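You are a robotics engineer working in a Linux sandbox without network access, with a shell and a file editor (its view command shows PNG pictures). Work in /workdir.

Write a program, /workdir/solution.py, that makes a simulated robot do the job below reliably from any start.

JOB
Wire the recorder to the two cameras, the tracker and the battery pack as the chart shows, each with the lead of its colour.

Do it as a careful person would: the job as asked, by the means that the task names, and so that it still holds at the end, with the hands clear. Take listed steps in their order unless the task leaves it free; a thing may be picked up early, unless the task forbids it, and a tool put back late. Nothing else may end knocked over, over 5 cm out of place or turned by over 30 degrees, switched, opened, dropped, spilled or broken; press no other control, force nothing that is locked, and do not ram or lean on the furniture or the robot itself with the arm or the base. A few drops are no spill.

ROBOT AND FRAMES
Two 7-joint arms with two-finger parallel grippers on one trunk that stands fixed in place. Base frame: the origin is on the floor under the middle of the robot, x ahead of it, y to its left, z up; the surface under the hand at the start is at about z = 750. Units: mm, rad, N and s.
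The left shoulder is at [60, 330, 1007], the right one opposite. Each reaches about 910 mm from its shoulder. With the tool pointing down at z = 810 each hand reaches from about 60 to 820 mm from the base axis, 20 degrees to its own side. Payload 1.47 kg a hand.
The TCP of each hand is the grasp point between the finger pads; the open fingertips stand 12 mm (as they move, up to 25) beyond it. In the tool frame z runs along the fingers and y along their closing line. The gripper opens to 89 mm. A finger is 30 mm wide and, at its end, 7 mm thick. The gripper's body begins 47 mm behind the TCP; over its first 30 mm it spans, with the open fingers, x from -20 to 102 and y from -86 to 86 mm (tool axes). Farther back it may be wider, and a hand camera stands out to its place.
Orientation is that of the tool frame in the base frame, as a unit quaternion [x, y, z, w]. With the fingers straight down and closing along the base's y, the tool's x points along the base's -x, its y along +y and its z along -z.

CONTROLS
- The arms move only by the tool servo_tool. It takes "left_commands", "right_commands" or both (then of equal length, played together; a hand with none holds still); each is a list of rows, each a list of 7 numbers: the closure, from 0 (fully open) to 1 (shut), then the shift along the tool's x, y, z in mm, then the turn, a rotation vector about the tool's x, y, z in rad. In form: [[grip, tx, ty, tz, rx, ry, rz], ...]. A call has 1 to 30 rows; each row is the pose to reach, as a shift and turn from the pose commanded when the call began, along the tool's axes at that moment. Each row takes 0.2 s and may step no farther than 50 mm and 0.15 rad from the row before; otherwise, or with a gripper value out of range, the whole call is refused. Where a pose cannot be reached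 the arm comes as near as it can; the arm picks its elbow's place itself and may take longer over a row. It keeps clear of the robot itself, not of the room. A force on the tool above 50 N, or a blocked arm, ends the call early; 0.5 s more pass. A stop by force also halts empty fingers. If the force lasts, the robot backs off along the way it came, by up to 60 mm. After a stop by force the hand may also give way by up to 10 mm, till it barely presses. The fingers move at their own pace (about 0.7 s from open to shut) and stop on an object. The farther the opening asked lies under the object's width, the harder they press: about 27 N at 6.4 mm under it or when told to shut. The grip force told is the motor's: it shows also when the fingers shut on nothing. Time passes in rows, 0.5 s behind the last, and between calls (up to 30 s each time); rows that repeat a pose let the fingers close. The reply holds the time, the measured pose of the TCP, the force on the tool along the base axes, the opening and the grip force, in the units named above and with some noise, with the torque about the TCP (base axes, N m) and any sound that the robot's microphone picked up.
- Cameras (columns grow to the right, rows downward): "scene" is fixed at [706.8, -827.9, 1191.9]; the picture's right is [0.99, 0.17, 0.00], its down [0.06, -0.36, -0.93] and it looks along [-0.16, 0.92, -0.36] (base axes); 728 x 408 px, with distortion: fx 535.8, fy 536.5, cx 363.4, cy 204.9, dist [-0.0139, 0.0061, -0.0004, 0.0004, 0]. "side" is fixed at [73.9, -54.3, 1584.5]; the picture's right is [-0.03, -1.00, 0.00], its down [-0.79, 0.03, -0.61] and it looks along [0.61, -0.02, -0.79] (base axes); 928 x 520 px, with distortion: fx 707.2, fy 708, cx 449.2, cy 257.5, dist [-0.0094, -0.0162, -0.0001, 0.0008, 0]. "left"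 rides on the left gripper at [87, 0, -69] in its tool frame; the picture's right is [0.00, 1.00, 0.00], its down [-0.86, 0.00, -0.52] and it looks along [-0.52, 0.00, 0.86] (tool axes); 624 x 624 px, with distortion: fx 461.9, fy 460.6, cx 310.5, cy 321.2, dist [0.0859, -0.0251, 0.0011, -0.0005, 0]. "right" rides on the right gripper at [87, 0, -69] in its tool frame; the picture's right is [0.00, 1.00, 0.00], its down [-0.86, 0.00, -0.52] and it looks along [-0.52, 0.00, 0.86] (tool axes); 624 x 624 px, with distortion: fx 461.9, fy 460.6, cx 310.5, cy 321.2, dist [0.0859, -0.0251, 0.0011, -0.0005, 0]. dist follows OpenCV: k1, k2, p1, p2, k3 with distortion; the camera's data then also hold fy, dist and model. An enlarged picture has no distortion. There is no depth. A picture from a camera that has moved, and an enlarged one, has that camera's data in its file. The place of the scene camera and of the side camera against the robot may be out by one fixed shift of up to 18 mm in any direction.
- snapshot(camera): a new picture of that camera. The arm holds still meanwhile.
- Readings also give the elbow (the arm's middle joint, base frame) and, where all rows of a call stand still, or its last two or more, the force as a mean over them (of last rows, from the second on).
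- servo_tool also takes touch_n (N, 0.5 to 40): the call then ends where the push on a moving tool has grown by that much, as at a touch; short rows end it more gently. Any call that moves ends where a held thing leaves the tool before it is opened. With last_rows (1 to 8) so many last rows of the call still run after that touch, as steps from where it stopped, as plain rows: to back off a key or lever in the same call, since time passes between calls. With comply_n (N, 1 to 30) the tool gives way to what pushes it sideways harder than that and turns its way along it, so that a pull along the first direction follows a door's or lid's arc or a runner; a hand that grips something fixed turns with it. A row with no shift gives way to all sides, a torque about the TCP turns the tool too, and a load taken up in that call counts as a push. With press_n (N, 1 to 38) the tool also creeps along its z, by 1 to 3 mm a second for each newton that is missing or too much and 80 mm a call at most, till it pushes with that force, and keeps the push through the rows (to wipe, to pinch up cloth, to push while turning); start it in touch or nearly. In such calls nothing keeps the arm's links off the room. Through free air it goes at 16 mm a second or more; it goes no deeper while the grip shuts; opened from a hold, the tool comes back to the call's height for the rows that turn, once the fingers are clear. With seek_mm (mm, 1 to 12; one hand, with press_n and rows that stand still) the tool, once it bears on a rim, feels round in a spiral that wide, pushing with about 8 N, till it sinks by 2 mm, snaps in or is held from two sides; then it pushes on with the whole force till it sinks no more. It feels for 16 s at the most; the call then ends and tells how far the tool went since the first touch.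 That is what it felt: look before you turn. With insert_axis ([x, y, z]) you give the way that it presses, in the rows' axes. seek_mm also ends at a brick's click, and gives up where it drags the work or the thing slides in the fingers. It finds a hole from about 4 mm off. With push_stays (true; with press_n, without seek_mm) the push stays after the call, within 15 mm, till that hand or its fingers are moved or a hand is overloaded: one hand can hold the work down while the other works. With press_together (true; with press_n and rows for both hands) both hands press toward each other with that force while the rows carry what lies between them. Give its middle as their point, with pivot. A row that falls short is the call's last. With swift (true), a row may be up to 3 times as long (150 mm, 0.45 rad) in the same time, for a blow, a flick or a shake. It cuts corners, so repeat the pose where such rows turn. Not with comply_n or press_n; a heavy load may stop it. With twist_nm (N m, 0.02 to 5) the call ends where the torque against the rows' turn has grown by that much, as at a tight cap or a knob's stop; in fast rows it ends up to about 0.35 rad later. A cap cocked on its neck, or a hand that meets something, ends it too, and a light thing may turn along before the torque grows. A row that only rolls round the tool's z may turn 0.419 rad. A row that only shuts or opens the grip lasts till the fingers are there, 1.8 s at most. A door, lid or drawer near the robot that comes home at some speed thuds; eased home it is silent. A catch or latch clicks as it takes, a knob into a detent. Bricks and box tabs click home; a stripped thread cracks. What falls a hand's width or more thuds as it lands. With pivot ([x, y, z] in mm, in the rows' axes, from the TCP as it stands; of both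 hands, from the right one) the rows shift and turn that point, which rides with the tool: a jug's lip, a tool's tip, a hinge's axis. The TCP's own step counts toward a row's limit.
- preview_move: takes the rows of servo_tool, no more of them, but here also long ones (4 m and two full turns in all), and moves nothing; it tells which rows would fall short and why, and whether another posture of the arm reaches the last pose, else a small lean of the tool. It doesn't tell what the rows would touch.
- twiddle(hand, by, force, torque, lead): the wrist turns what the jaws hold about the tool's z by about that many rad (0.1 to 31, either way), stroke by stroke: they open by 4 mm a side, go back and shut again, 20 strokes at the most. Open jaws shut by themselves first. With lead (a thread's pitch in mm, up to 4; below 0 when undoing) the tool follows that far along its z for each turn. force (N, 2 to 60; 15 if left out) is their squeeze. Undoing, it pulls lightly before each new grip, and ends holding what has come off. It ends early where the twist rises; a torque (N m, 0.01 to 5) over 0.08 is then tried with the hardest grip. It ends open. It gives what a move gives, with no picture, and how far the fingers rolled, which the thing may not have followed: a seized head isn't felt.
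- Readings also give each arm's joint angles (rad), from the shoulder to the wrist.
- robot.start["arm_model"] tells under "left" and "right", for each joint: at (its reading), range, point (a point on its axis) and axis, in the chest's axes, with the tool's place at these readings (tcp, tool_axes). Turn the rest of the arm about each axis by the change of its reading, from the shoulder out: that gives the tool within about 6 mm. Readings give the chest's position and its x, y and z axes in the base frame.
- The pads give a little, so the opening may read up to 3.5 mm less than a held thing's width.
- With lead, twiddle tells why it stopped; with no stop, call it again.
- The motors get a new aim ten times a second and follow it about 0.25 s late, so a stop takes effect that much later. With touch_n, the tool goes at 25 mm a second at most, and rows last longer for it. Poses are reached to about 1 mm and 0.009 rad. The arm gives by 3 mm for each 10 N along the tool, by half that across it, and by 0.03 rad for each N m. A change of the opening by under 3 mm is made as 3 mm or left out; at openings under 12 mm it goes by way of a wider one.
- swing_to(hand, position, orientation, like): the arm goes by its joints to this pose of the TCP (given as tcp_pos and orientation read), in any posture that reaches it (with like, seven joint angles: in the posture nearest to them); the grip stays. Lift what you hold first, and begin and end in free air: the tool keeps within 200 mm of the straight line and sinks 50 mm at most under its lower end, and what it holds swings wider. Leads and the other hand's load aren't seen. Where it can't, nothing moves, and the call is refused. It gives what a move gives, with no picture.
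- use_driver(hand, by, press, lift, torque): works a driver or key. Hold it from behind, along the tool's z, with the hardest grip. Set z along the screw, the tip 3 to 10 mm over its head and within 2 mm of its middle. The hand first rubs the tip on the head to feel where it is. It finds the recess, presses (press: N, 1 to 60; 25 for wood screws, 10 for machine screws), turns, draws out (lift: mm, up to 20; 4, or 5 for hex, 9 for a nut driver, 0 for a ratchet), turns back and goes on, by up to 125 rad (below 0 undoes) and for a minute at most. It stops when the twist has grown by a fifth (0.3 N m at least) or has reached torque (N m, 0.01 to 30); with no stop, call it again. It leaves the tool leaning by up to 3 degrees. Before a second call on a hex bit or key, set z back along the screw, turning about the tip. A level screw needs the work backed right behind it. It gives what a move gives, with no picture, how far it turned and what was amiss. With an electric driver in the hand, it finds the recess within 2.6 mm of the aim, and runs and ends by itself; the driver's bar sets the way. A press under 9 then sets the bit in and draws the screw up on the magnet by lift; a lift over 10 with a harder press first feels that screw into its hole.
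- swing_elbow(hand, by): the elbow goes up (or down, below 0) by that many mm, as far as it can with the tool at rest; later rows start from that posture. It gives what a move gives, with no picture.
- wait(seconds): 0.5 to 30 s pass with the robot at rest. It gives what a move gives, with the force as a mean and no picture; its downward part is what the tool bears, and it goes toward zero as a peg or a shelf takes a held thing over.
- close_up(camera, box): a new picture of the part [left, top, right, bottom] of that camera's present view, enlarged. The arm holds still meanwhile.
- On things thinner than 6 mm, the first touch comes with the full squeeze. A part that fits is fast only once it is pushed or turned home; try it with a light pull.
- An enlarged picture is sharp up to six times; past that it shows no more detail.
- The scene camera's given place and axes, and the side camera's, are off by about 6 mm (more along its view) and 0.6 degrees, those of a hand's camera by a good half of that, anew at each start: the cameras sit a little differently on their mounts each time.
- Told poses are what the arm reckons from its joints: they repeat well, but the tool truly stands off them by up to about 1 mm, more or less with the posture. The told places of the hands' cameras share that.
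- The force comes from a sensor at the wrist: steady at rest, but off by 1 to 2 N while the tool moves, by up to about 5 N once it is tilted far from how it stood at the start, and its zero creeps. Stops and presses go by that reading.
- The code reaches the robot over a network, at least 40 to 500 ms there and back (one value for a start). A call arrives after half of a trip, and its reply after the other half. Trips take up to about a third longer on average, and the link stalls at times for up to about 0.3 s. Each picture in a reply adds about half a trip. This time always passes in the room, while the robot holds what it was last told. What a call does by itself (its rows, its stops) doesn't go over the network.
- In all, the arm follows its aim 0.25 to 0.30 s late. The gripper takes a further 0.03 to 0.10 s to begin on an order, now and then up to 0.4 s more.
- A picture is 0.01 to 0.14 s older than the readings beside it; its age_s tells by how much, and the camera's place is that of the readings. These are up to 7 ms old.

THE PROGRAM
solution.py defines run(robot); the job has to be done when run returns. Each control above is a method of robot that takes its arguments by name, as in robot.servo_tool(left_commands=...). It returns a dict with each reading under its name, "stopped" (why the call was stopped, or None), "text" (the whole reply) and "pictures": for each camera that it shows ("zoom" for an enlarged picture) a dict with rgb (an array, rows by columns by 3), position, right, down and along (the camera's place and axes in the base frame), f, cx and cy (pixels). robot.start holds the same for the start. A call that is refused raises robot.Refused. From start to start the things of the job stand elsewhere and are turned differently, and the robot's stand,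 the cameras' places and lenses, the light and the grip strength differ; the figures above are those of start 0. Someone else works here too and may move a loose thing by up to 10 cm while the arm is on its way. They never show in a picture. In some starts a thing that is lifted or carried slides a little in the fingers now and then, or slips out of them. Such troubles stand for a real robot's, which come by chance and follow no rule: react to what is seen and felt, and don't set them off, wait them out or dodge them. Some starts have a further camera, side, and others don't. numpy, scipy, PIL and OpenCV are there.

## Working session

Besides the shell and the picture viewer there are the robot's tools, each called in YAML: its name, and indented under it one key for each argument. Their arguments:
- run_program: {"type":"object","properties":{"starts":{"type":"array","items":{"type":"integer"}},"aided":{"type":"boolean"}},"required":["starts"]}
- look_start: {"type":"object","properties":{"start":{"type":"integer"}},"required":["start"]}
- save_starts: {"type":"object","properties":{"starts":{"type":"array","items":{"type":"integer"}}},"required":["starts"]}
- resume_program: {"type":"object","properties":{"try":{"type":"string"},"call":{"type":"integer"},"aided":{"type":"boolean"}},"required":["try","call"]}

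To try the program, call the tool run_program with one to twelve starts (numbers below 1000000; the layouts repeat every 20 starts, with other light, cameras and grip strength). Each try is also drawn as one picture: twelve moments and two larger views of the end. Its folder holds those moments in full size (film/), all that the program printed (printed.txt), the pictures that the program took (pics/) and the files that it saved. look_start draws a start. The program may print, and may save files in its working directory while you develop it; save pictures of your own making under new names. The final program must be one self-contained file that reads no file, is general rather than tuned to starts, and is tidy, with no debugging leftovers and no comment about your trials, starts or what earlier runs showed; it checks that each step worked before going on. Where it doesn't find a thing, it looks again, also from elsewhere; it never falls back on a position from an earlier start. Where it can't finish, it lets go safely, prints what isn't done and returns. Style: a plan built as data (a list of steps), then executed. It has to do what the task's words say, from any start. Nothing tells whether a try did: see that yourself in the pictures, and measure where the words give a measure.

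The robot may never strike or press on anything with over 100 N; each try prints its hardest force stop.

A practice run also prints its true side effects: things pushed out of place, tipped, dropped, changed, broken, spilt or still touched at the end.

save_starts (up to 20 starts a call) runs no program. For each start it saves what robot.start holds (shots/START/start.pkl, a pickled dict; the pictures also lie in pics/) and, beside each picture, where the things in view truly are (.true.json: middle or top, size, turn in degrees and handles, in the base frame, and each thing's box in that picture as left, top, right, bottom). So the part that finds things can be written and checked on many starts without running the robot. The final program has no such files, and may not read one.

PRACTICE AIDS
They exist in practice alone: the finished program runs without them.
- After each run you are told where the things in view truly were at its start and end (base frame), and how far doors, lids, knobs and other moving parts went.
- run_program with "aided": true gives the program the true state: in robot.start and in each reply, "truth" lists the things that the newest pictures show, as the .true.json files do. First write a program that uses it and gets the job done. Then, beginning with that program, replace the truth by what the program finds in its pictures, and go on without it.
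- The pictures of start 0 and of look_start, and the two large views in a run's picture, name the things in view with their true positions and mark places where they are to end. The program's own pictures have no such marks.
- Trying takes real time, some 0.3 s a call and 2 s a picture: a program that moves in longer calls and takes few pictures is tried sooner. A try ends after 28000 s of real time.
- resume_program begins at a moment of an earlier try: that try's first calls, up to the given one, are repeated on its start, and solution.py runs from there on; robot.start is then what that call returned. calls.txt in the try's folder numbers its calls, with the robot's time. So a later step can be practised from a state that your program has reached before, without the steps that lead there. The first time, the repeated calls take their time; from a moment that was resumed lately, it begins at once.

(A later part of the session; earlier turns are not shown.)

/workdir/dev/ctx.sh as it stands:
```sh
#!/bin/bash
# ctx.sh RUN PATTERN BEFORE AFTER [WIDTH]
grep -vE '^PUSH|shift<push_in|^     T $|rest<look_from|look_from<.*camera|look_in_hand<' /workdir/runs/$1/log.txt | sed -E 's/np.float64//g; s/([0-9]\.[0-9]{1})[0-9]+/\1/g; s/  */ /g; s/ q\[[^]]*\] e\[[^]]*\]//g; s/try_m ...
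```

```bash
cd /workdir; ls; ls dev src; wc -l src/*; dev/ctx.sh 026_start60 pop 10 10
```

```text
__pycache__
dev
pics
runs
shots
solution.py
src
start0
v
dev:
build.sh
ctx.sh
dbg.py
geo.py
kin.py
lg.sh
lib0.py
lint.py
m1.py
m2.py
m3.py
m4.py
m5.py
mont.py
off.py
pr.sh
sub.py
t1.py
t10.py
t11.py
t12.py
t13.py
t14.py
t15.py
t16.py
t17.py
t18.py
t19.py
t2.py
t20.py
t21.py
t3.py
t4.py
t5.py
t6.py
t7.py
t8.py
t9.py
x_probe.py
x_survey.py

src:
10_base.py
20_rail.py
30_leads.py
40_grasp.py
50_arms.py
60_bench.py
70_plugs.py
80_job.py
  162 src/10_base.py
  140 src/20_rail.py
  273 src/30_leads.py
  128 src/40_grasp.py
  172 src/50_arms.py
  124 src/60_bench.py
  190 src/70_plugs.py
  303 src/80_job.py
 1492 total
```

```bash
cd /workdir; cat src/10_base.py src/50_arms.py
```

```text
"""Wire the recorder to the cameras, the tracker and the battery pack as the chart shows.

The rail is found and the hand cameras are calibrated on its sockets, the chart is read, and then
each lead is lifted over the rail with both hands and its plugs are pushed home one after the other.

Rail coordinates: u runs along the rail from the tracker's socket, v from the devices' front faces
backwards, z up from the table. Lengths are in mm and angles in degrees.
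"""
import contextlib
import functools
import itertools
from collections import namedtuple

import cv2
import numpy as np
from scipy import ndimage, sparse
from scipy.optimize import least_squares
from scipy.sparse.csgraph import dijkstra
from scipy.spatial.transform import Rotation

Kind = namedtuple("Kind", "name width height nose hole")
NET = Kind("network", 16, 14, 13, (12.8, 9.0))
USB_A = Kind("USB-A", 17, 11, 9, (13.0, 5.5))
USB_C = Kind("USB-C", 14, 10, 6, (9.3, 3.6))
BARREL = Kind("barrel", 13, 13, 10, (6.4, 6.4))
BODY, BOOT, CABLE_RADIUS = 28, 10, 2.0

Socket = namedtuple("Socket", "name u kind shade")
SOCKETS = [
    Socket("tracker", 0, NET, 1.0),
    Socket("camera B", 85, USB_C, 0.45),
    Socket("recorder NET", 165, NET, 0.2),
    Socket("recorder CAM A", 205, USB_A, 0.2),
    Socket("recorder CAM B", 245, USB_A, 0.2),
    Socket("recorder POWER", 285, BARREL, 0.2),
    Socket("camera A", 365, USB_C, 0.45),
    Socket("battery", 450, BARREL, 0.15),
]
SOCKET_Z = 35
DEVICE_SPANS = [(-23.5, 23.5), (61.5, 108.5), (141, 309), (341.5, 388.5), (426.5, 473.5)]
DEVICE_DEPTH, DEVICE_TOP = 50, 63.5
TABLE_Z = 750
HANDS = ("left", "right")
UP = np.array([0.0, 0.0, 1.0])


class Trouble(Exception):
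    """A step did not work out."""


# ---------------------------------------------------------------- geometry

def unit(vector):
    return vector / np.linalg.norm(vector)


def toward(heading):
    return np.array([np.cos(np.radians(heading)), np.sin(np.radians(heading)), 0.0])


def heading_of(vector):
    return np.degrees(np.arctan2(vector[1], vector[0]))


def nearest_turn(angle, reference):
    """The angle, give or take whole turns, that lies nearest to the reference."""
    return angle + 360 * np.round((reference - angle) / 360)


def turn_between(first, second):
    return abs(nearest_turn(first, second) - second)


def axes_of(angles):
    """Axes (ahead, left, up) for a heading, a pitch (nose up) and a roll."""
    heading, pitch, roll = angles
    return Rotation.from_euler("ZYX", [heading, -pitch, roll], degrees=True).as_matrix()


def angles_of(axes):
    return Rotation.from_matrix(axes).as_euler("ZYX", degrees=True) * [1, -1, 1]


class Frame:
    """A place with axes, given in the frame that holds it."""

    def __init__(self, origin, axes):
        self.origin, self.axes = np.array(origin, float), np.array(axes, float)

    def out(self, points):
        return np.asarray(points, float) @ self.axes.T + self.origin

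    def into(self, points):
        return (np.asarray(points, float) - self.origin) @ self.axes

    def __mul__(self, inner):
        return Frame(self.out(inner.origin), self.axes @ inner.axes)

    def inverse(self):
        return Frame(-self.origin @ self.axes, self.axes.T)

    def nudged(self, change):
        """This frame after a shift (mm) and a turn (degrees) along and about its own axes."""
        return self * Frame(change[:3], Rotation.from_rotvec(change[3:], degrees=True).as_matrix())


def pose(position, heading=0.0, pitch=0.0, roll=0.0):
    return Frame(position, axes_of((heading, pitch, roll)))


def grid(first, second, z, step):
    """Points of a level plane; rows run along the second axis, columns along the first."""
    a, b = np.meshgrid(np.arange(*first, step), np.arange(*second, step))
    return np.stack([a, b, np.full(a.shape, float(z))], -1)


class View:
    """A picture with its camera model."""

    def __init__(self, picture, hand, wide_open=True, darkest=38):
        self.hand, self.rgb, self.wide_open, self.darkest = hand, picture["rgb"], wide_open, darkest
        left, _, right = np.linalg.svd(np.array([picture[k] for k in ("right", "down", "along")]).T)
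        self.told = Frame(picture["position"], left @ right)
        self.frame, self.colours = self.told, None
        self.focal = np.array([picture["f"], picture.get("fy", picture["f"])])
        self.centre = np.array([picture["cx"], picture["cy"]])
        self.dist = np.zeros(5) if picture.get("dist") is None else np.array(picture["dist"], float)

    def project(self, points, frame=None):
        local = (frame or self.frame).into(points)
        depth = np.maximum(local[..., 2], 1e-3)
        x, y = np.clip(local[..., 0] / depth, -1.2, 1.2), np.clip(local[..., 1] / depth, -1.2, 1.2)
        k1, k2, p1, p2, k3 = self.dist
        r2 = x * x + y * y
        gain = 1 + r2 * (k1 + r2 * (k2 + r2 * k3))
        bent = np.stack([x * gain + 2 * p1 * x * y + p2 * (r2 + 2 * x * x),
                         y * gain + p1 * (r2 + 2 * y * y) + 2 * p2 * x * y], -1)
        return bent * self.focal + self.centre

    def sample(self, points, image=None):
        """The picture, or a map of it, at a grid of points, and which of them lie within it."""
        pixels = self.project(points).astype(np.float32)
        inside = ((pixels > 0) & (pixels < np.array(self.rgb.shape[1::-1]) - 1)).all(-1)
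        colours = cv2.remap(self.rgb if image is None else image, pixels[..., 0], pixels[..., 1], cv2.INTER_LINEAR)
        return colours.astype(np.float32), inside

    def scale_at(self, point):
        """Pixels to the millimetre."""
        return self.focal[0] / np.linalg.norm(point - self.frame.origin)

    def at_height(self, point, z):
        """The point at that height on the same line of sight."""
        camera = self.frame.origin
        return camera + (point - camera) * (z - camera[2]) / (point[2] - camera[2])

    def past_fingers(self, points):
        """Which points are not hidden by the hand's own fingers."""
        local = self.frame.into(points)
        x, y = abs(local[..., 0] / local[..., 2]), local[..., 1] / local[..., 2]
        return (y < 0.14) | ((x < 0.31) & self.wide_open)


# ---------------------------------------------------------------- moving the arms

TOOL_TO_HAND = np.diag([-1.0, 1.0, -1.0])
CAMERA_AT, CAMERA_TILT = np.array([-87.0, 0, 69]), 31
FULL_OPENING = 89
WRIST_UP, REACH = 247, 705
PARKED = {"left": pose((-140, 40, 260), 175), "right": pose((470, -50, 240), 190)}
POSTURES = {"left": [-1.43, 0.87, 2.33, 2.37, -0.59, 1.48, 0.3], "right": [0.13, 0.63, -0.2, 1.13, 0.12, 1.42, 0.5]}


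def aimed(target, heading, tilt, distance):
    """The hand's place that has its camera look at the target, tilted so far from straight down."""
    pitch = tilt - CAMERA_TILT
    camera = np.array(target, float) + distance * axes_of((heading, tilt, 0))[:, 2]
    return pose(camera - axes_of((heading, pitch, 0)) @ CAMERA_AT, heading, pitch)


class Arms:
    """Both arms, driven in a working frame. A hand's frame has its fingers down and its camera behind."""

    def __init__(self, robot):
        self.robot, self.reading = robot, robot.start
        self.base = pose((0, 0, 0))
        self.mounts = {hand: np.zeros(6) for hand in HANDS}
        self.closure = {hand: max(0.0, 1 - self.width(hand) / FULL_OPENING) for hand in HANDS}
        self.cameras = {hand: self.place(hand).inverse() * View(robot.start["pictures"][hand], hand).told
                        for hand in HANDS}
        chest = np.array(robot.start["chest position"])
        self.shoulders = {hand: chest + robot.start["arm_model"][hand]["point"][0] for hand in HANDS}
        self.held = {}

    def place(self, hand):
        axes = Rotation.from_quat(self.reading[hand + "_orientation"]).as_matrix() @ TOOL_TO_HAND
        return self.base.inverse() * Frame(self.reading[hand + "_tcp_pos"], axes)

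    def width(self, hand):
        return self.reading[hand + "_gripper_width"]

    def force(self, hand):
        return np.array(self.reading[hand + "_contact_force"]) @ self.base.axes

    def holds(self, hand):
        """Whether the plug that a hand took is still between its fingers."""
        if hand in self.held and self.width(hand) < self.held[hand].across - 2.5:
            del self.held[hand]
        return hand in self.held

    def inward(self, hand, position):
        """The heading from a position to the hand's shoulder."""
        return heading_of(self.base.into(self.shoulders[hand]) - position)

    def easy_heading(self, hand, position):
        """The heading that leaves the last wrist joint in the middle of its range."""
        return self.inward(hand, position) - 28 * (hand == "left")

    def spare_reach(self, hand, place):
        return REACH - np.linalg.norm(place.out(WRIST_UP * UP) - self.base.into(self.shoulders[hand]))

    def drawn_in(self, hand, place, suits=lambda place: True):
        """The place, shifted towards the shoulder until it is within reach and suits."""
        for _ in range(30):
            if self.spare_reach(hand, place) >= 0 and suits(place):
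                break
            place = pose(10 * toward(self.inward(hand, place.origin))) * place
        return place

    def leaning(self, hand, position):
        """The hand at a position, square to the rail, and leaning to its shoulder as far as its reach needs."""
        axis = toward(self.inward(hand, np.array(position)) + 90)
        for lean in range(0, 55, 5):
            place = Frame(position, Rotation.from_rotvec(lean * axis, degrees=True).as_matrix() @ axes_of((180, 0, 0)))
            if self.spare_reach(hand, place) > 10:
                break
        return place

    def way(self, hand, goal):
        """Position and angles of a hand now and at its goal, with headings that don't wind up the wrist."""
        wound = np.degrees(self.reading[hand + "_joint angles"][-1]) * (1 if hand == "left" else -1)
        ends = np.array([np.r_[place.origin, angles_of(place.axes)] for place in (self.place(hand), goal)])
        middle = self.easy_heading(hand, ends[0, :3])
        ends[0, 3] = nearest_turn(ends[0, 3], middle + wound)
        ends[1, 3] = nearest_turn(ends[1, 3], nearest_turn(self.easy_heading(hand, ends[1, :3]), middle))
        return ends

    def row(self, hand, place):
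        step = self.place(hand).inverse() * place
        turn = Rotation.from_matrix(step.axes).as_rotvec()
        return [self.closure[hand], *map(float, TOOL_TO_HAND @ step.origin), *map(float, TOOL_TO_HAND @ turn)]

    def play(self, rows, **options):
        loads = {hand: self.held[hand] for hand in rows if hand in self.held}
        self.reading = self.robot.servo_tool(**{hand + "_commands": r for hand, r in rows.items()}, **options)
        for hand, plug in loads.items():
            if not self.holds(hand):
                raise Trouble(f"the {plug.colour} plug slipped out of the {hand} hand")
        return not self.reading["stopped"]

    def try_move(self, goals, step=45, turn=8, **options):
        """Take hands straight to their goals, and tell whether they got there."""
        for _ in range(8):
            ways = {hand: self.way(hand, goal) for hand, goal in goals.items()}
            count = max(1 + int(max(np.linalg.norm((b - a)[:3]) / step, abs(b - a)[3:].sum() / turn))
                        for a, b in ways.values())
            parts = np.arange(1, min(count, 20) + 1)[:, None] / count
            rows = {hand: [self.row(hand, pose(point[:3], *point[3:])) for point in a + parts * (b - a)]
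                    for hand, (a, b) in ways.items()}
            if not self.play(rows, **options):
                return False
            if count <= 20:
                break
        return all(np.linalg.norm(self.place(hand).origin - goal.origin) < 8 for hand, goal in goals.items())

    def move(self, goals, **options):
        if not self.try_move(goals, **options):
            raise Trouble("a hand did not get where it was sent")

    def shift(self, hand, by, step=20):
        """Shift a hand from where it was last told to be."""
        count = 1 + int(np.linalg.norm(by) / step)
        along = TOOL_TO_HAND @ (np.array(by, float) @ self.place(hand).axes)
        self.play({hand: [[self.closure[hand], *map(float, along * k / count), 0, 0, 0] for k in range(1, count + 1)]})

    def rise(self, hand, z):
        lacking = z - self.place(hand).origin[2]
        if lacking > 10:
            self.try_move({hand: self.drawn_in(hand, pose(lacking * UP) * self.place(hand))}, step=25)

    def settle(self, hand):
        """Swing a hand to its parking place, in a posture that keeps the shoulder clear of its stops."""
        if abs(np.subtract(self.reading[hand + "_joint angles"], POSTURES[hand])).max() > 0.3:
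            goal = self.base * PARKED[hand]
            with contextlib.suppress(self.robot.Refused):
                self.reading = self.robot.swing_to(
                    hand=hand, position=goal.origin.tolist(), like=POSTURES[hand],
                    orientation=Rotation.from_matrix(goal.axes @ TOOL_TO_HAND).as_quat().tolist())

    def park(self, hand):
        """Take an empty hand up and out of the way."""
        if np.linalg.norm(self.place(hand).origin - PARKED[hand].origin) > 8:
            self.rise(hand, 130)
            self.try_move({hand: PARKED[hand]})
        self.settle(hand)

    def jaws(self, hand, opening):
        if opening:
            self.held.pop(hand, None)
        if not opening or abs(opening - self.width(hand)) > 0.8:
            self.closure[hand] = float(np.clip(1 - opening / FULL_OPENING, 0, 1))
            self.play({hand: [[self.closure[hand], 0, 0, 0, 0, 0, 0]]})

    def rest(self):
        self.reading = self.robot.wait(seconds=0.5)

    def look_from(self, hand, place):
        """A picture taken with the hand at a place, or as near to it as it gets."""
        self.try_move({hand: place})
        self.rest()
        view = View(self.robot.snapshot(camera=hand)["pictures"][hand], hand, self.width(hand) > 85)
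        view.frame = self.base.inverse() * view.told.nudged(self.mounts[hand])
        return view

    def look_in_hand(self, hand, point, radius=34):
        """An enlarged picture of what the fingers hold; the point and the view are in the hand's frame."""
        lens = View(self.robot.start["pictures"][hand], hand)
        lens.frame = self.cameras[hand].nudged(self.mounts[hand])
        half = radius * lens.scale_at(point)
        middle = np.clip(lens.project(point), half, np.array(lens.rgb.shape[1::-1]) - half)
        reply = self.robot.close_up(camera=hand, box=[int(x) for x in np.r_[middle - half, middle + half]])
        view = View(reply["pictures"]["zoom"], hand, darkest=12)
        view.frame = lens.frame
        return view
```

```bash
cd /workdir; cat src/60_bench.py src/80_job.py
```

```text
# ---------------------------------------------------------------- what is known of the bench

Lead = namedtuple("Lead", "plugs covers")
LOOKOUTS = [(500, 200, 480), (620, 220, 440), (420, 280, 500)]
SOCKET_VIEWS = {
    "right": [(370, 25, 45, 260), (420, 140, 42, 220), (380, 100, 58, 210), (300, 115, 38, 200)],
    "left": [(100, 90, 45, 240), (60, 55, 40, 200), (120, 90, 62, 210), (60, 135, 45, 200)],
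}
CHART_VIEWS = [((220, 370, 150), 75, 65, 480), ((200, 370, 150), 90, 55, 430), ((220, 350, 130), 60, 60, 520)]

SURVEY_VIEWS = {"left": [(90, -25, 90), (90, 130, 270)], "right": [(350, -50, 180), (390, 130, 270)]}


class Bench:
    def __init__(self, arms):
        self.arms = arms
        self.overviews, self.lookouts, self.rail_found = [], itertools.cycle(LOOKOUTS), False
        self.chart, self.wiring = None, {}
        self.table, self.leads, self.seated = None, {}, set()

    def kinds(self, colour):
        return [socket.kind for socket in self.wiring[colour]]

    def empty_sockets(self, colour):
        return [socket for socket in self.wiring[colour] if socket not in self.seated]

    def chooser(self, table=None):
        return GraspChooser(self.arms, table or self.table, self.chart, self.seated)

    def room_for(self, place, opening):
        return room_at(place.out(hand_shape(opening)), self.chart, self.seated)

    def look_over(self, x, y, height):
        """Pictures that look down on the table from both sides."""
        arms = self.arms
        arms.base, arms.mounts = pose((0, 0, 0)), {hand: np.zeros(6) for hand in HANDS}
        for hand in HANDS:
            arms.rise(hand, TABLE_Z + 280)
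        return [arms.look_from(hand, aimed((x, side * y, TABLE_Z), 180, 0, height))
                for hand, side in zip(HANDS, (1, -1))]

    def find_rail(self):
        """Find the rail roughly, then fix it and both hand cameras by looking into its sockets."""
        arms, views = self.arms, []
        if self.overviews:
            self.overviews += self.look_over(*next(self.lookouts))
        else:
            self.overviews = [View(arms.robot.start["pictures"][hand], hand) for hand in HANDS]
        arms.base = guess_rail(self.overviews)
        for hand in SOCKET_VIEWS:
            arms.settle(hand)
        for hand, aims in SOCKET_VIEWS.items():
            views += [arms.look_from(hand, aimed((u, 0, SOCKET_Z), *aim)) for u, *aim in aims]
            arms.base, arms.mounts = calibrate(arms.base, views)
            if hand == "right":
                arms.park(hand)
        self.rail_found = True
        _pk.dump(dict(base=(arms.base.origin, arms.base.axes), mounts=arms.mounts), open('cal.pkl', 'wb'))  #dev

    def read_chart(self):
        for aim in CHART_VIEWS:
            view = self.arms.look_from("left", aimed(*aim))
            self.chart = find_chart(view)
            colours = self.chart and read_chart(view, self.chart)
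            LOG('CHART', self.chart and self.chart.origin, self.chart and angles_of(self.chart.axes), colours)  #dev
            if colours:
                self.wiring = {colour: [s for s, c in zip(SOCKETS, colours) if c == colour] for colour in COLOURS}
                return
        raise Trouble("the chart could not be read")

    def survey(self):
        """Look down in front of the rail and behind it; note the loose leads and any socket that has emptied."""
        arms = self.arms
        views = []
        arms.park("right")
        for hand, aims in SURVEY_VIEWS.items():
            arms.jaws(hand, FULL_OPENING)
            arms.rise(hand, 130)
            views += [arms.look_from(hand, aimed((u, v, 0), heading, 0, 340)) for u, v, heading in aims]
            arms.park(hand)
        self.table = TableMap(views, self.chart)
        emptied = {socket for colour, sockets in self.wiring.items() for socket in sockets if socket in self.seated
                   and not seen_in_socket(self.table.view_of((socket.u, -BODY)), socket, colour)}
        self.seated -= emptied
        self.leads = {colour: self.find_lead(colour) for colour in COLOURS if self.empty_sockets(colour)}
        if emptied:
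            raise Trouble("a plug is no longer in its socket")

    def find_lead(self, colour):
        """A lead's loose plugs from left to right, one of each kind that it needs, and what lies on it."""
        kinds = [socket.kind for socket in self.empty_sockets(colour)]
        found = self.table.plugs(colour, kinds, self.seated)
        count = min(len(found), len(kinds))
        choices = [[fits[kind] for fits, kind in zip(some, order)]
                   for some in itertools.combinations(found, count) for order in itertools.permutations(kinds)]
        plugs = sorted(min(choices, key=lambda plugs: sum(map(doubt, plugs))), key=lambda plug: plug.middle[0])
        covers = self.table.covers(colour, plugs[0].tail, plugs[1].tail) if len(plugs) == 2 else {}
        LOG('LEAD', colour, [(p.kind.name, p.middle.round(), round(p.heading), p.on_side, round(p.misfit, 2)) for p in plugs], {c: int(n) for c, n in covers.items()})  #dev
        return Lead(plugs, covers)

    def look_at_plug(self, hand, expected, backwards):
        """Hover over the place of a plug and find it anew; gives the plug and the best grasp on it, if any."""
        arms = self.arms
        arms.jaws(hand, 35)
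        for _ in range(3):
            near = expected.middle
            heading = expected.heading + 180 * backwards
            easy = arms.easy_heading(hand, near)
            hover = pose((near[0], near[1], 135), np.clip(nearest_turn(heading, easy), easy - 120, easy + 120))
            if near[1] < 0:
                hover.origin[1] -= max(0.0, hover.out(CAMERA_AT)[1])
            view = arms.look_from(hand, arms.drawn_in(hand, hover, lambda place: self.room_for(place, 35) > 13))
            table = TableMap([view], self.chart, [(c - 160, c + 160) for c in near[:2]])
            self.table.add(view, slack=100)
            plugs = [fits[expected.kind] for fits in table.plugs(expected.colour, [expected.kind], self.seated)]
            plug = min(plugs, key=lambda plug: np.linalg.norm(plug.middle - near), default=None)
            if plug is None:
                break
            LOG('SEEN', plug.colour, plug.kind.name, plug.on_side, plug.frame.out([(plug.kind.nose - 38) / 2, 0, 0]), plug.heading, plug.misfit)  #dev
            if np.linalg.norm((plug.middle - near)[:2]) < 35 and turn_between(plug.heading, expected.heading) < 30:
                return plug, self.chooser(table).for_plug(hand, plug, backwards)
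            expected = plug
        raise Trouble(f"the {expected.colour} plug is not where it was")

# ---------------------------------------------------------------- whole leads, and the plan

Step = namedtuple("Step", "text action args", defaults=[()])
Way = namedtuple("Way", "awkward cost hand plug")
TOW_HEIGHT, TOW_SPAN = 210, 310
HANGING_HEIGHT, LANDING_HEIGHT = 440, 350
DRAG_LIFT = 15
MOST_PLANS = 25
MOST_PLANS = 8  #dev


class Job:
    def __init__(self, robot):
        self.arms = Arms(robot)
        self.bench = Bench(self.arms)
        self.fingers = Fingers(self.arms, self.bench)
        self.setbacks = dict.fromkeys(COLOURS, 0)
        self.colour, self.far_plug, self.pinched = None, None, []

    # ---- making a lead ready

    def lies_well(self, colour):
        """Whether a lead lies stretched out behind the rail, each plug at the end that its socket is at."""
        plugs = self.bench.leads[colour].plugs
        return [plug.kind for plug in plugs] == self.bench.kinds(colour) \
            and plugs[1].middle[0] - plugs[0].middle[0] > 200 and plugs[0].middle[0] < 200 \
            and all(plug.middle[1] > DEVICE_DEPTH and turn_between(plug.heading, heading) < 75
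                    for plug, heading in zip(plugs, (180, 0)))

    def ways_to_take(self, colour):
        """The ways to take one of a lead's loose plugs; best is the left plug of a lead that lies well."""
        bench, chooser = self.bench, self.bench.chooser()
        empty, plugs, ways = bench.empty_sockets(colour), bench.leads[colour].plugs, []
        for plug, socket, hand in itertools.product(plugs, empty, HANDS):
            own_end = socket is bench.wiring[colour][HANDS.index(hand)]
            if plug.kind is socket.kind and (own_end or hand == "right" and len(empty) == 1):
                grasp = chooser.for_plug(hand, plug, hand == "right")
                awkward = not (hand == "left" and plug is plugs[0] and self.lies_well(colour))
                ways += [Way(awkward, grasp.cost, hand, plug)] if grasp else []
        return sorted(ways, key=lambda way: way[:2])

    def clutter(self, colour):
        return cv2.GaussianBlur(self.bench.table.besides(colour), (0, 0), 14)

    def drag_way(self, colour, end, hand, grasp):
        """The shift that a pinch has room for and that takes a lead's end to the best place."""
        bench, clutter = self.bench, self.clutter(colour)
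        low, high = ((20, 125), (330, 170)) if end[1] > 0 else ((40, -100), (400, -75))

        def cost(way):
            places = [pose(part * way + DRAG_LIFT * UP) * grasp.place for part in (0.1, 0.25, 0.5, 1)]
            room = min(bench.room_for(place, grasp.opening) for place in places)
            goal = (end + way)[:2]
            return 600 * clutter[bench.table.cell(goal)] + np.linalg.norm(np.clip(goal, low, high) - goal) \
                + 0.05 * np.linalg.norm(way) + 1000 * (room < 1 or self.arms.spare_reach(hand, places[-1]) < 0) \
                + 1000 * (bench.room_for(pose(way) * grasp.place, grasp.opening) < 1)

        return min((length * toward(heading) for heading in range(0, 360, 30) for length in (40, 55, 70, 90)), key=cost)

    def drag_clear(self, colour):
        """Pinch a lead near a plug that can't be gripped, or near an end that can't be seen, and draw it clear."""
        arms, bench = self.arms, self.bench
        lead, plugs = bench.table.lead(colour), bench.leads[colour].plugs
        if not len(lead):
            return False
        home = [(s.u, 0, 0) for s in bench.wiring[colour] if s in bench.seated] + [(225, 0, 0)]
        end = plugs[0].middle if plugs else lead[np.linalg.norm(lead - home[0], axis=1).argmax()]
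        grasps = {hand: bench.chooser().for_dragging(hand, colour, plugs, end, self.pinched) for hand in HANDS}
        hand = min(HANDS, key=lambda hand: grasps[hand].cost + 5 * (hand == "right") if grasps[hand] else np.inf)
        if grasps[hand] is None:
            return False
        place, way = grasps[hand].place, self.drag_way(colour, end, hand, grasps[hand])
        LOG('DRAG', hand, end, way)  #dev
        self.pinched.append(place.origin)
        arms.move({hand: arms.drawn_in(hand, place * pose(110 * UP))})
        if self.fingers.close_on(hand, grasps[hand]) and arms.width(hand) > 0.3:
            for by in (DRAG_LIFT * UP, way + DRAG_LIFT * UP, way + 2 * UP):
                arms.try_move({hand: pose(by) * place}, step=10, touch_n=8)
        self.fingers.let_go(hand, 10)
        arms.park(hand)
        return True

    def make_ready(self, colour):
        """See to it that there is room to take a loose plug of a lead, if possible in the best way."""
        self.colour = colour
        for attempt in range(5):
            ways = self.ways_to_take(colour)
            if ways and (attempt > 2 or ways[0].cost < CROWDED and not (ways[0].awkward and self.lies_well(colour))):
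                return
            if not self.drag_clear(colour):
                break
            self.bench.survey()
        if not self.ways_to_take(colour):
            raise Trouble(f"the {colour} lead could not be laid clear")

    # ---- taking a lead to its sockets

    def take_first(self, colour):
        way = self.ways_to_take(colour)[0]
        self.fingers.take(way.hand, way.plug, way.hand == "right")
        self.far_plug = None if way.awkward else self.bench.leads[colour].plugs[1]

    def clear_lane(self, colour):
        """How far behind the rail's front the other leads are least in the way."""
        clutter = self.clutter(colour)
        return min(range(115, 175, 5), key=lambda v: 0.0003 * v + sum(
            clutter[self.bench.table.cell(np.array([u, v]))] for u in (-10, 20, 50, 270, 300, 330)))

    def let_hang(self, hand, colour):
        """Lift a lead till it hangs free, and lower its other plug behind the rail; gives that plug."""
        arms, lane = self.arms, self.clear_lane(colour)
        u, outward, kind = (250, 0, 1) if hand == "left" else (90, 180, 0)
        arms.rise(hand, 130)
        over_table = np.clip(arms.place(hand).origin[:2], (90, -70), (400, 200))
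        arms.move({hand: arms.leaning(hand, (*over_table, HANGING_HEIGHT))}, step=20)
        for z in (HANGING_HEIGHT, LANDING_HEIGHT):
            arms.move({hand: arms.leaning(hand, (u, lane, z))}, step=15)
        return Plug(colour, self.bench.kinds(colour)[kind], pose((u, lane, 0), outward) * pose((70, 0, 0)))

    def tow_goal(self, colour, far, holder, taker):
        """A clear spot in the free hand's reach that the far plug can be drawn to, and the way there."""
        arms, clutter = self.arms, self.clutter(colour)
        options = []
        for veer, length in itertools.product(range(-20, 35, 5), range(20, 320, 10)):
            heading = 180 + veer if holder == "left" else -veer
            spot = far * [1, 1, 0] + length * toward(heading)
            hand = spot + TOW_SPAN * toward(heading) + TOW_HEIGHT * UP
            short = max(0, 10 - arms.spare_reach(taker, pose(spot + 30 * UP))) \
                + max(0, -arms.spare_reach(holder, pose(hand)))
            options.append((600 * clutter[self.bench.table.cell(spot)] + short + 2 * max(0, 120 - spot[1])
                            + 0.5 * max(0, -50 - hand[0]) + 0.3 * max(0, 40 - hand[1]) + 0.02 * length
                            + 0.1 * abs(veer), heading, length))
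        _, heading, length = min(options)
        return far + length * toward(heading), heading

    def take_second(self, colour):
        """With the hand that holds the lead, draw its far plug to a clear spot; there the other hand takes it."""
        arms, self.colour = self.arms, colour
        holder, taker = HANDS if "left" in arms.held else HANDS[::-1]
        plug = self.far_plug
        for attempt in range(5):
            if plug is None or attempt == 3:
                plug = self.let_hang(holder, colour)
            spot, heading = self.tow_goal(colour, plug.middle, holder, taker)
            LOG('TOW', plug.middle, spot, heading)  #dev
            for point in (plug.middle, spot):
                position = (point + TOW_SPAN * toward(heading)) * [1, 1, 0] + TOW_HEIGHT * UP
                place = pose(position, heading + 180 * (holder == "right"))
                arms.move({holder: arms.drawn_in(holder, place)}, step=20)
            drawn = plug.at(pose(spot, heading + 180) * pose((BODY / 2, 0, 0)))
            plug, grasp = self.bench.look_at_plug(taker, drawn, taker == "right")
            if grasp and grasp.cost < CROWDED:
                break
            arms.park(taker)
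        self.fingers.take(taker, plug, taker == "right")

    def carry(self, colour):
        """Lift the lead over the rail and bend it so that both noses point at the sockets."""
        arms, socket = self.arms, self.bench.wiring[colour][0]
        left, right = (arms.place(hand).origin for hand in HANDS)
        heading = heading_of(left - right)
        high = (right + 30 * toward(arms.inward("right", right))) * [1, 1, 0] + 220 * UP
        u = min(socket.u, 100)
        for goals in [(pose(high + 310 * toward(heading), heading), pose(high, heading)),
                      (pose((u - 35, -70, 220), 180), pose((u + 275, -70, 220), 180)),
                      (pose((u, -70, 160), 90), pose((u + 240, -70, 160), 270)),
                      (pose((0, 0, 55)) * self.fingers.place_at("left", socket, 28),
                       pose((socket.u + 240, -60, 120), 270))]:
            arms.move(dict(zip(HANDS, goals)), step=25, turn=6)

    def plug_in_last(self, colour):
        """Plug in the held end of a lead whose other end is home."""
        arms = self.arms
        (hand,), (socket,) = arms.held, self.bench.empty_sockets(colour)
        arms.rise(hand, 130)
        arms.move({hand: pose((0, 0, 75)) * self.fingers.place_at(hand, socket, 28)}, step=25)
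        self.fingers.plug_in(hand, socket)

    # ---- after trouble

    def lay_down(self, colour):
        """Lay what the hands hold where it can be taken again: before its socket, or stretched behind the rail."""
        arms, empty = self.arms, self.bench.empty_sockets(colour)
        hands = list(arms.held)
        for hand in hands:
            arms.rise(hand, 110 if len(empty) == 1 else 200)
        if len(empty) == 1:
            self.fingers.put_before(hands[0], empty[0])
        else:
            if len(hands) == 1:
                self.let_hang(hands[0], colour)
            lane = self.clear_lane(colour)
            ends = {"left": (np.array([-10, lane, 0]), 180), "right": (np.array([320, lane, 0]), 0)}
            for z in (200, 110):
                arms.move({hand: arms.leaning(hand, ends[hand][0] + z * UP) for hand in hands}, step=25)
            for hand in hands:
                self.fingers.put_down(hand, *ends[hand])
        for hand in hands:
            arms.park(hand)

    def clear_hands(self, going_on):
        """Park the empty hands. One end of a loose lead may stay in hand to go on from; the rest is laid down."""
        arms, colour = self.arms, self.colour
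        arms.rest()
        for hand in HANDS:
            if not arms.holds(hand):
                if arms.closure[hand] == 1:
                    self.fingers.let_go(hand)
                arms.park(hand)
        if arms.held:
            other_end_loose = len(arms.held) < len(self.bench.empty_sockets(colour))
            if not (going_on and other_end_loose and self.setbacks[colour] % 3):
                self.lay_down(colour)

    def let_go_gently(self):
        """As a last resort: lower what is held until something is touched, open the hands and lift them."""
        arms = self.arms
        for hand in list(arms.held):
            with contextlib.suppress(Trouble, arms.robot.Refused):
                place = arms.place(hand)
                arms.try_move({hand: pose((FINGER_END + 3 - place.origin[2]) * UP) * place}, step=10, touch_n=4)
        for hand in HANDS:
            with contextlib.suppress(Trouble, arms.robot.Refused):
                self.fingers.let_go(hand, 10)
                arms.park(hand)

    def recover(self, going_on):
        self.far_plug = None
        if self.colour:
            self.setbacks[self.colour] += 1
        if self.bench.rail_found:
            try:
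                self.clear_hands(going_on)
            except (Trouble, self.arms.robot.Refused):
                LOG('RECOVERY FAILED', _sys.exc_info()[1])  #dev
                self.let_go_gently()

    # ---- the plans

    def hindrance(self, colour, other):
        """What it costs to take a lead from under another; little if it lies on that one further to the left."""
        leads = self.bench.leads
        if other not in leads[colour].covers:
            return 0
        return 40 if leads[other].covers.get(colour, np.inf) < leads[colour].covers[other] else 140

    def order(self):
        """The unfinished leads: first those that lie on top, have room around their plug and are near the rail."""
        bench, efforts, order = self.bench, {}, []
        for colour, lead in bench.leads.items():
            easy = [way for way in self.ways_to_take(colour) if not way.awkward]
            efforts[colour] = 25 * self.setbacks[colour] - 30 * (len(bench.empty_sockets(colour)) == 1) \
                + (easy[0].cost + 0.15 * lead.plugs[1].middle[1] if easy else 55)
        LOG('EFFORT', efforts)  #dev
        while efforts:
            order.append(min(efforts, key=lambda c: efforts[c] + sum(self.hindrance(c, other) for other in efforts)))
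            del efforts[order[-1]]
        return order

    def looking_plan(self):
        bench = self.bench
        return [Step("find the rail", bench.find_rail)] * (not bench.rail_found) \
            + [Step("read the chart", bench.read_chart)] * (not bench.wiring) \
            + [Step("look over the table", bench.survey)] * (not self.arms.held)

    def lead_plan(self, colour, in_hand):
        steps = [] if in_hand else [Step(f"lay the {colour} lead ready", self.make_ready, [colour]),
                                    Step("take one of its plugs", self.take_first, [colour])]
        if len(self.bench.empty_sockets(colour)) == 1:
            steps.append(Step("plug it into its socket", self.plug_in_last, [colour]))
        else:
            steps += [Step("take its other plug", self.take_second, [colour]),
                      Step("carry it over the rail", self.carry, [colour])]
            steps += [Step(f"plug it into the {socket.name} socket", self.fingers.plug_in, [hand, socket])
                      for hand, socket in zip(HANDS, self.bench.wiring[colour])]
        return steps + [Step("check the sockets and look over the table", self.bench.survey)]

    def wiring_plan(self):
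        in_hand = [plug.colour for plug in self.arms.held.values()]
        colours = in_hand + [colour for colour in self.order() if colour not in in_hand]
        return [step for colour in colours for step in self.lead_plan(colour, colour in in_hand)]


def execute(plan):
    for step in plan:
        print(step.text)
        LOG('STEP', step.text)  #dev
        step.action(*step.args)


def run(robot):
    job = Job(robot)
    for plans_left in reversed(range(MOST_PLANS)):
        try:
            execute(job.looking_plan())
            execute(job.wiring_plan())
            print("All four leads are plugged in.")
            return
        except (Trouble, robot.Refused) as trouble:
            print(f"Planning anew: {trouble}.")
            LOG('TROUBLE', trouble)  #dev
            job.recover(going_on=plans_left > 0)
    print("Not done. Still empty:", ", ".join(socket.name for socket in SOCKETS if socket not in job.bench.seated))
```

```bash
cd /workdir; cat src/70_plugs.py
```

```text
# ---------------------------------------------------------------- handling single plugs

SEARCH = [(0, 0), (0, -1.5), (0, 1.5), (1.5, 0), (-1.5, 0), (0, -3), (0, 3),
          (1.5, -1.5), (-1.5, -1.5), (1.5, 1.5), (-1.5, 1.5)]
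FEED, GIVE, SAG = 2.5, 0.2, 0.8
FACE_PUSH, HARDEST_PUSH = 12, 21


class Fingers:
    """Takes plugs up, puts them down and pushes them home. Held plugs are kept in the hand's frame."""

    def __init__(self, arms, bench):
        self.arms, self.bench = arms, bench
        self.offsets = {hand: [SAG * UP] for hand in HANDS}

    def close_on(self, hand, grasp):
        """Lower the fingers along their own line into a grasp and shut them, unless something is in the way."""
        arms = self.arms
        LOG('GRASP', grasp.place.origin, angles_of(grasp.place.axes), grasp.opening, grasp.cost)  #dev
        arms.jaws(hand, grasp.opening)
        arms.move({hand: grasp.place * pose(75 * UP)})
        for height, step in ((5, 5), (5, 3), (0, 2)):
            goal = grasp.place * pose(height * UP)
            if np.linalg.norm(arms.place(hand).origin - goal.origin) > 2:
                arms.try_move({hand: goal}, step=step, touch_n=5)
        lacking = grasp.place.origin - arms.place(hand).origin
        if np.linalg.norm(lacking) > 4.5:
            return False
        if np.linalg.norm(lacking) > 1:
            arms.shift(hand, lacking)
        arms.jaws(hand, 0)
        return True

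    def let_go(self, hand, margin=9):
        arms = self.arms
        arms.jaws(hand, arms.width(hand) + margin)
        arms.shift(hand, 75 * arms.place(hand).axes[:, 2])

    def pick(self, hand, plug, grasp, backwards):
        """Grip a plug and lift it, if the fingers close to its width."""
        arms = self.arms
        if not self.close_on(hand, grasp):
            self.let_go(hand, 0)
            return False
        kind, width = plug.kind, arms.width(hand)
        lying = arms.place(hand).inverse() * plug.frame
        frame = pose(lying.origin * [1, 0, 1], 180 * backwards, *angles_of(lying.axes)[1:])
        plug = Plug(plug.colour, kind, frame, abs(width - kind.height) < abs(width - kind.width))
        if abs(width - plug.across) > 1.4:
            self.let_go(hand)
            return False
        arms.held[hand] = plug
        arms.move({hand: arms.place(hand) * pose(75 * UP)}, step=20)
        return True

    def sits_well(self, hand):
        """Whether a picture shows the lifted plug where it should be."""
        plug = self.arms.held[hand]
        seen = fit_outline(self.arms.look_in_hand(hand, plug.middle), plug, [6, 1, 0, 0, 0, 1], held=True)
        along = plug.frame.into(seen.frame.origin)[0]
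        LOG('GRIP', hand, plug.kind.name, self.arms.width(hand), plug.frame.origin, round(along, 1), round(seen.misfit, 2), angles_of(plug.frame.axes))  #dev
        return abs(along) < 4 and seen.misfit < 0.38

    def take(self, hand, plug, backwards):
        """Find a plug from close by and lift it; one that is on its side or sits badly is set down and taken anew."""
        for attempt in range(5):
            plug, grasp = self.bench.look_at_plug(hand, plug, backwards)
            if grasp is None:
                raise Trouble(f"there is no room to grip the {plug.colour} plug")
            if self.pick(hand, plug, grasp, backwards):
                if not self.arms.held[hand].on_side and (self.sits_well(hand) or attempt > 1):
                    return
                plug = self.put_down(hand, plug.frame.origin, plug.heading)
            elif attempt and grasp.cost >= CROWDED:
                break
        raise Trouble(f"the {plug.colour} plug could not be gripped")

    def put_down(self, hand, spot, heading):
        """Set the held plug down near a spot, clear of the rail and in reach; gives it as it should then lie."""
        arms, plug = self.arms, self.arms.held[hand]
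        level = pose(plug.frame.origin, plug.heading)
        ways = toward(90 if spot[1] > 0 else -90), toward(arms.inward(hand, spot))
        distances = sorted(itertools.product(range(0, 100, 20), repeat=2), key=sum)
        for distance, roll in itertools.product(distances, (50, -50) if plug.on_side else (0,)):
            lying = pose(spot + np.dot(distance, ways), heading)
            place = lying * pose((0, 0, 0), 0, 0, roll) * level.inverse()
            place.origin[2] += HOVER - place.out(hand_shape(plug.across + 9))[:, 2].min()
            if min(arms.spare_reach(hand, place), self.bench.room_for(place, plug.across + 9) - LEAST_ROOM) > 0:
                break
        else:
            raise Trouble(f"there is no room to put the {plug.colour} plug down")
        arms.move({hand: pose(70 * UP) * place}, step=25)
        arms.move({hand: pose(20 * UP) * place}, step=15)
        arms.try_move({hand: place}, step=4, touch_n=4)
        self.let_go(hand)
        return Plug(plug.colour, plug.kind, lying)

    def follow_slide(self, hand):
        """Where a picture shows that the held plug has slid or tilted, note it; tell whether the picture is plain."""
        plug = self.arms.held[hand]
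        seen = fit_outline(self.arms.look_in_hand(hand, plug.middle), plug, [3, 1, 1, 8, 8, 1], held=True)
        lean = angles_of(seen.frame.axes)[1:]
        change = np.r_[seen.tip - plug.tip, lean - angles_of(plug.frame.axes)[1:]]
        LOG('SLIDE', hand, change, round(seen.misfit, 2), 'taken' * bool((abs(change) > [3, 9, 1.5, 3.5, 3]).any()))  #dev
        if (abs(change) > [3, 9, 1.5, 3.5, 3]).any():
            self.arms.held[hand] = plug.at(pose(seen.frame.origin * [1, 0, 1], plug.heading, *lean))
        return seen.misfit < 0.4

    def place_at(self, hand, socket, gap):
        """The hand's place that has the held plug's nose so far before the socket; a round one may roll."""
        plug = self.arms.held[hand]
        for roll in (0, -6, -12, -18, -24) if socket.kind is BARREL else (0,):
            turned = pose((socket.u, 0, SOCKET_Z), 90, 0, roll) * plug.frame.inverse()
            if self.arms.spare_reach(hand, turned) > 5:
                break
        return pose((0, -plug.kind.nose - gap, 0)) * turned

    def push_in(self, hand, aim):
        """Feed the held plug along the line of the aim, giving way to the side, and tell whether it is fast.

        A light pull tries it. A plug that is fast is then eased of all load; any other is drawn back till free."""
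        arms, tip = self.arms, self.arms.held[hand].tip
        zero, at = arms.force(hand), arms.place(hand).out(tip)
        force, met = np.zeros(3), None
        for _ in range(30):
            if met is None:
                last_free, sent = at, np.zeros(3)
            by = (0.6 * (aim - at) if met is None else GIVE * force) * [1, 0, 1] + [0, FEED, 0]
            arms.shift(hand, by)
            sent, at, force = sent + by, arms.place(hand).out(tip), arms.force(hand) - zero
            LOG('PUSH', at, force)  #dev
            snapped = "snap" in arms.reading["text"]
            if met is None and -force[1] > 2.5:
                met = at[1]
            if snapped or met is not None and -force[1] > (FACE_PUSH if at[1] < met + 1 else HARDEST_PUSH):
                break
        arms.shift(hand, at - last_free - sent - [0, 4, 0])
        fast = snapped and at[1] - arms.place(hand).out(tip)[1] < 1.8
        LOG('END', snapped, fast, arms.place(hand).out(tip), arms.force(hand) - zero)  #dev
        if not fast:
            arms.shift(hand, (0, last_free[1] - at[1] - 8, 0), step=6)
        for _ in range(5):
            force = arms.force(hand) - zero
            if fast and np.linalg.norm(force) > 2:
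                arms.shift(hand, force * [GIVE, 3 * GIVE, GIVE])
            elif not fast and force[1] > 4:
                arms.shift(hand, (0, -5, 0), step=3)
        return fast

    def find_socket(self, hand, socket, fussy):
        """Bring the held plug before its socket; try it at the offset that others went in at, and round about.

        A plug that was gripped aslant may have been rolled square by the pads, so each roll is tried."""
        arms = self.arms
        arms.move({hand: pose((0, 0, 35)) * self.place_at(hand, socket, 24)}, step=25)
        if not self.follow_slide(hand) and fussy:
            return False
        plug = arms.held[hand]
        home = self.place_at(hand, socket, -plug.kind.nose)
        if abs(angles_of(home.axes)[1]) > 22 or self.bench.room_for(home, plug.across) < 0.5:
            return False
        middle = np.array([socket.u, 0, SOCKET_Z])
        aim = middle + np.mean(self.offsets[hand], axis=0)
        heading, pitch, roll = angles_of(plug.frame.axes)
        rolls = np.linspace(roll, 0, 1 + int(abs(roll) / 3.5) * (socket.kind is not BARREL))
        for (du, dz), roll in itertools.islice(itertools.product(SEARCH, rolls), len(SEARCH)):
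            arms.held[hand] = plug.at(pose(plug.frame.origin, heading, pitch, roll))
            if not arms.try_move({hand: self.place_at(hand, socket, 14)}, step=12):
                arms.move({hand: self.place_at(hand, socket, 14)}, step=12)
            if self.push_in(hand, aim + [du, 0, dz]):
                self.offsets[hand].append(arms.place(hand).out(plug.tip) - middle)
                return True
        return False

    def put_before(self, hand, socket):
        return self.put_down(hand, np.array([socket.u, -socket.kind.nose - 25, 0]), 90)

    def plug_in(self, hand, socket):
        """Push the held plug home; if it has shifted too much for that, set it down and grip it anew."""
        for attempt in range(3):
            if attempt:
                backwards = abs(self.arms.held[hand].heading) > 90
                self.take(hand, self.put_before(hand, socket), backwards)
            if self.find_socket(hand, socket, fussy=not attempt):
                self.bench.seated.add(socket)
                self.let_go(hand)
                self.arms.park(hand)
                return
        raise Trouble(f"the plug did not go into the {socket.name} socket")
```

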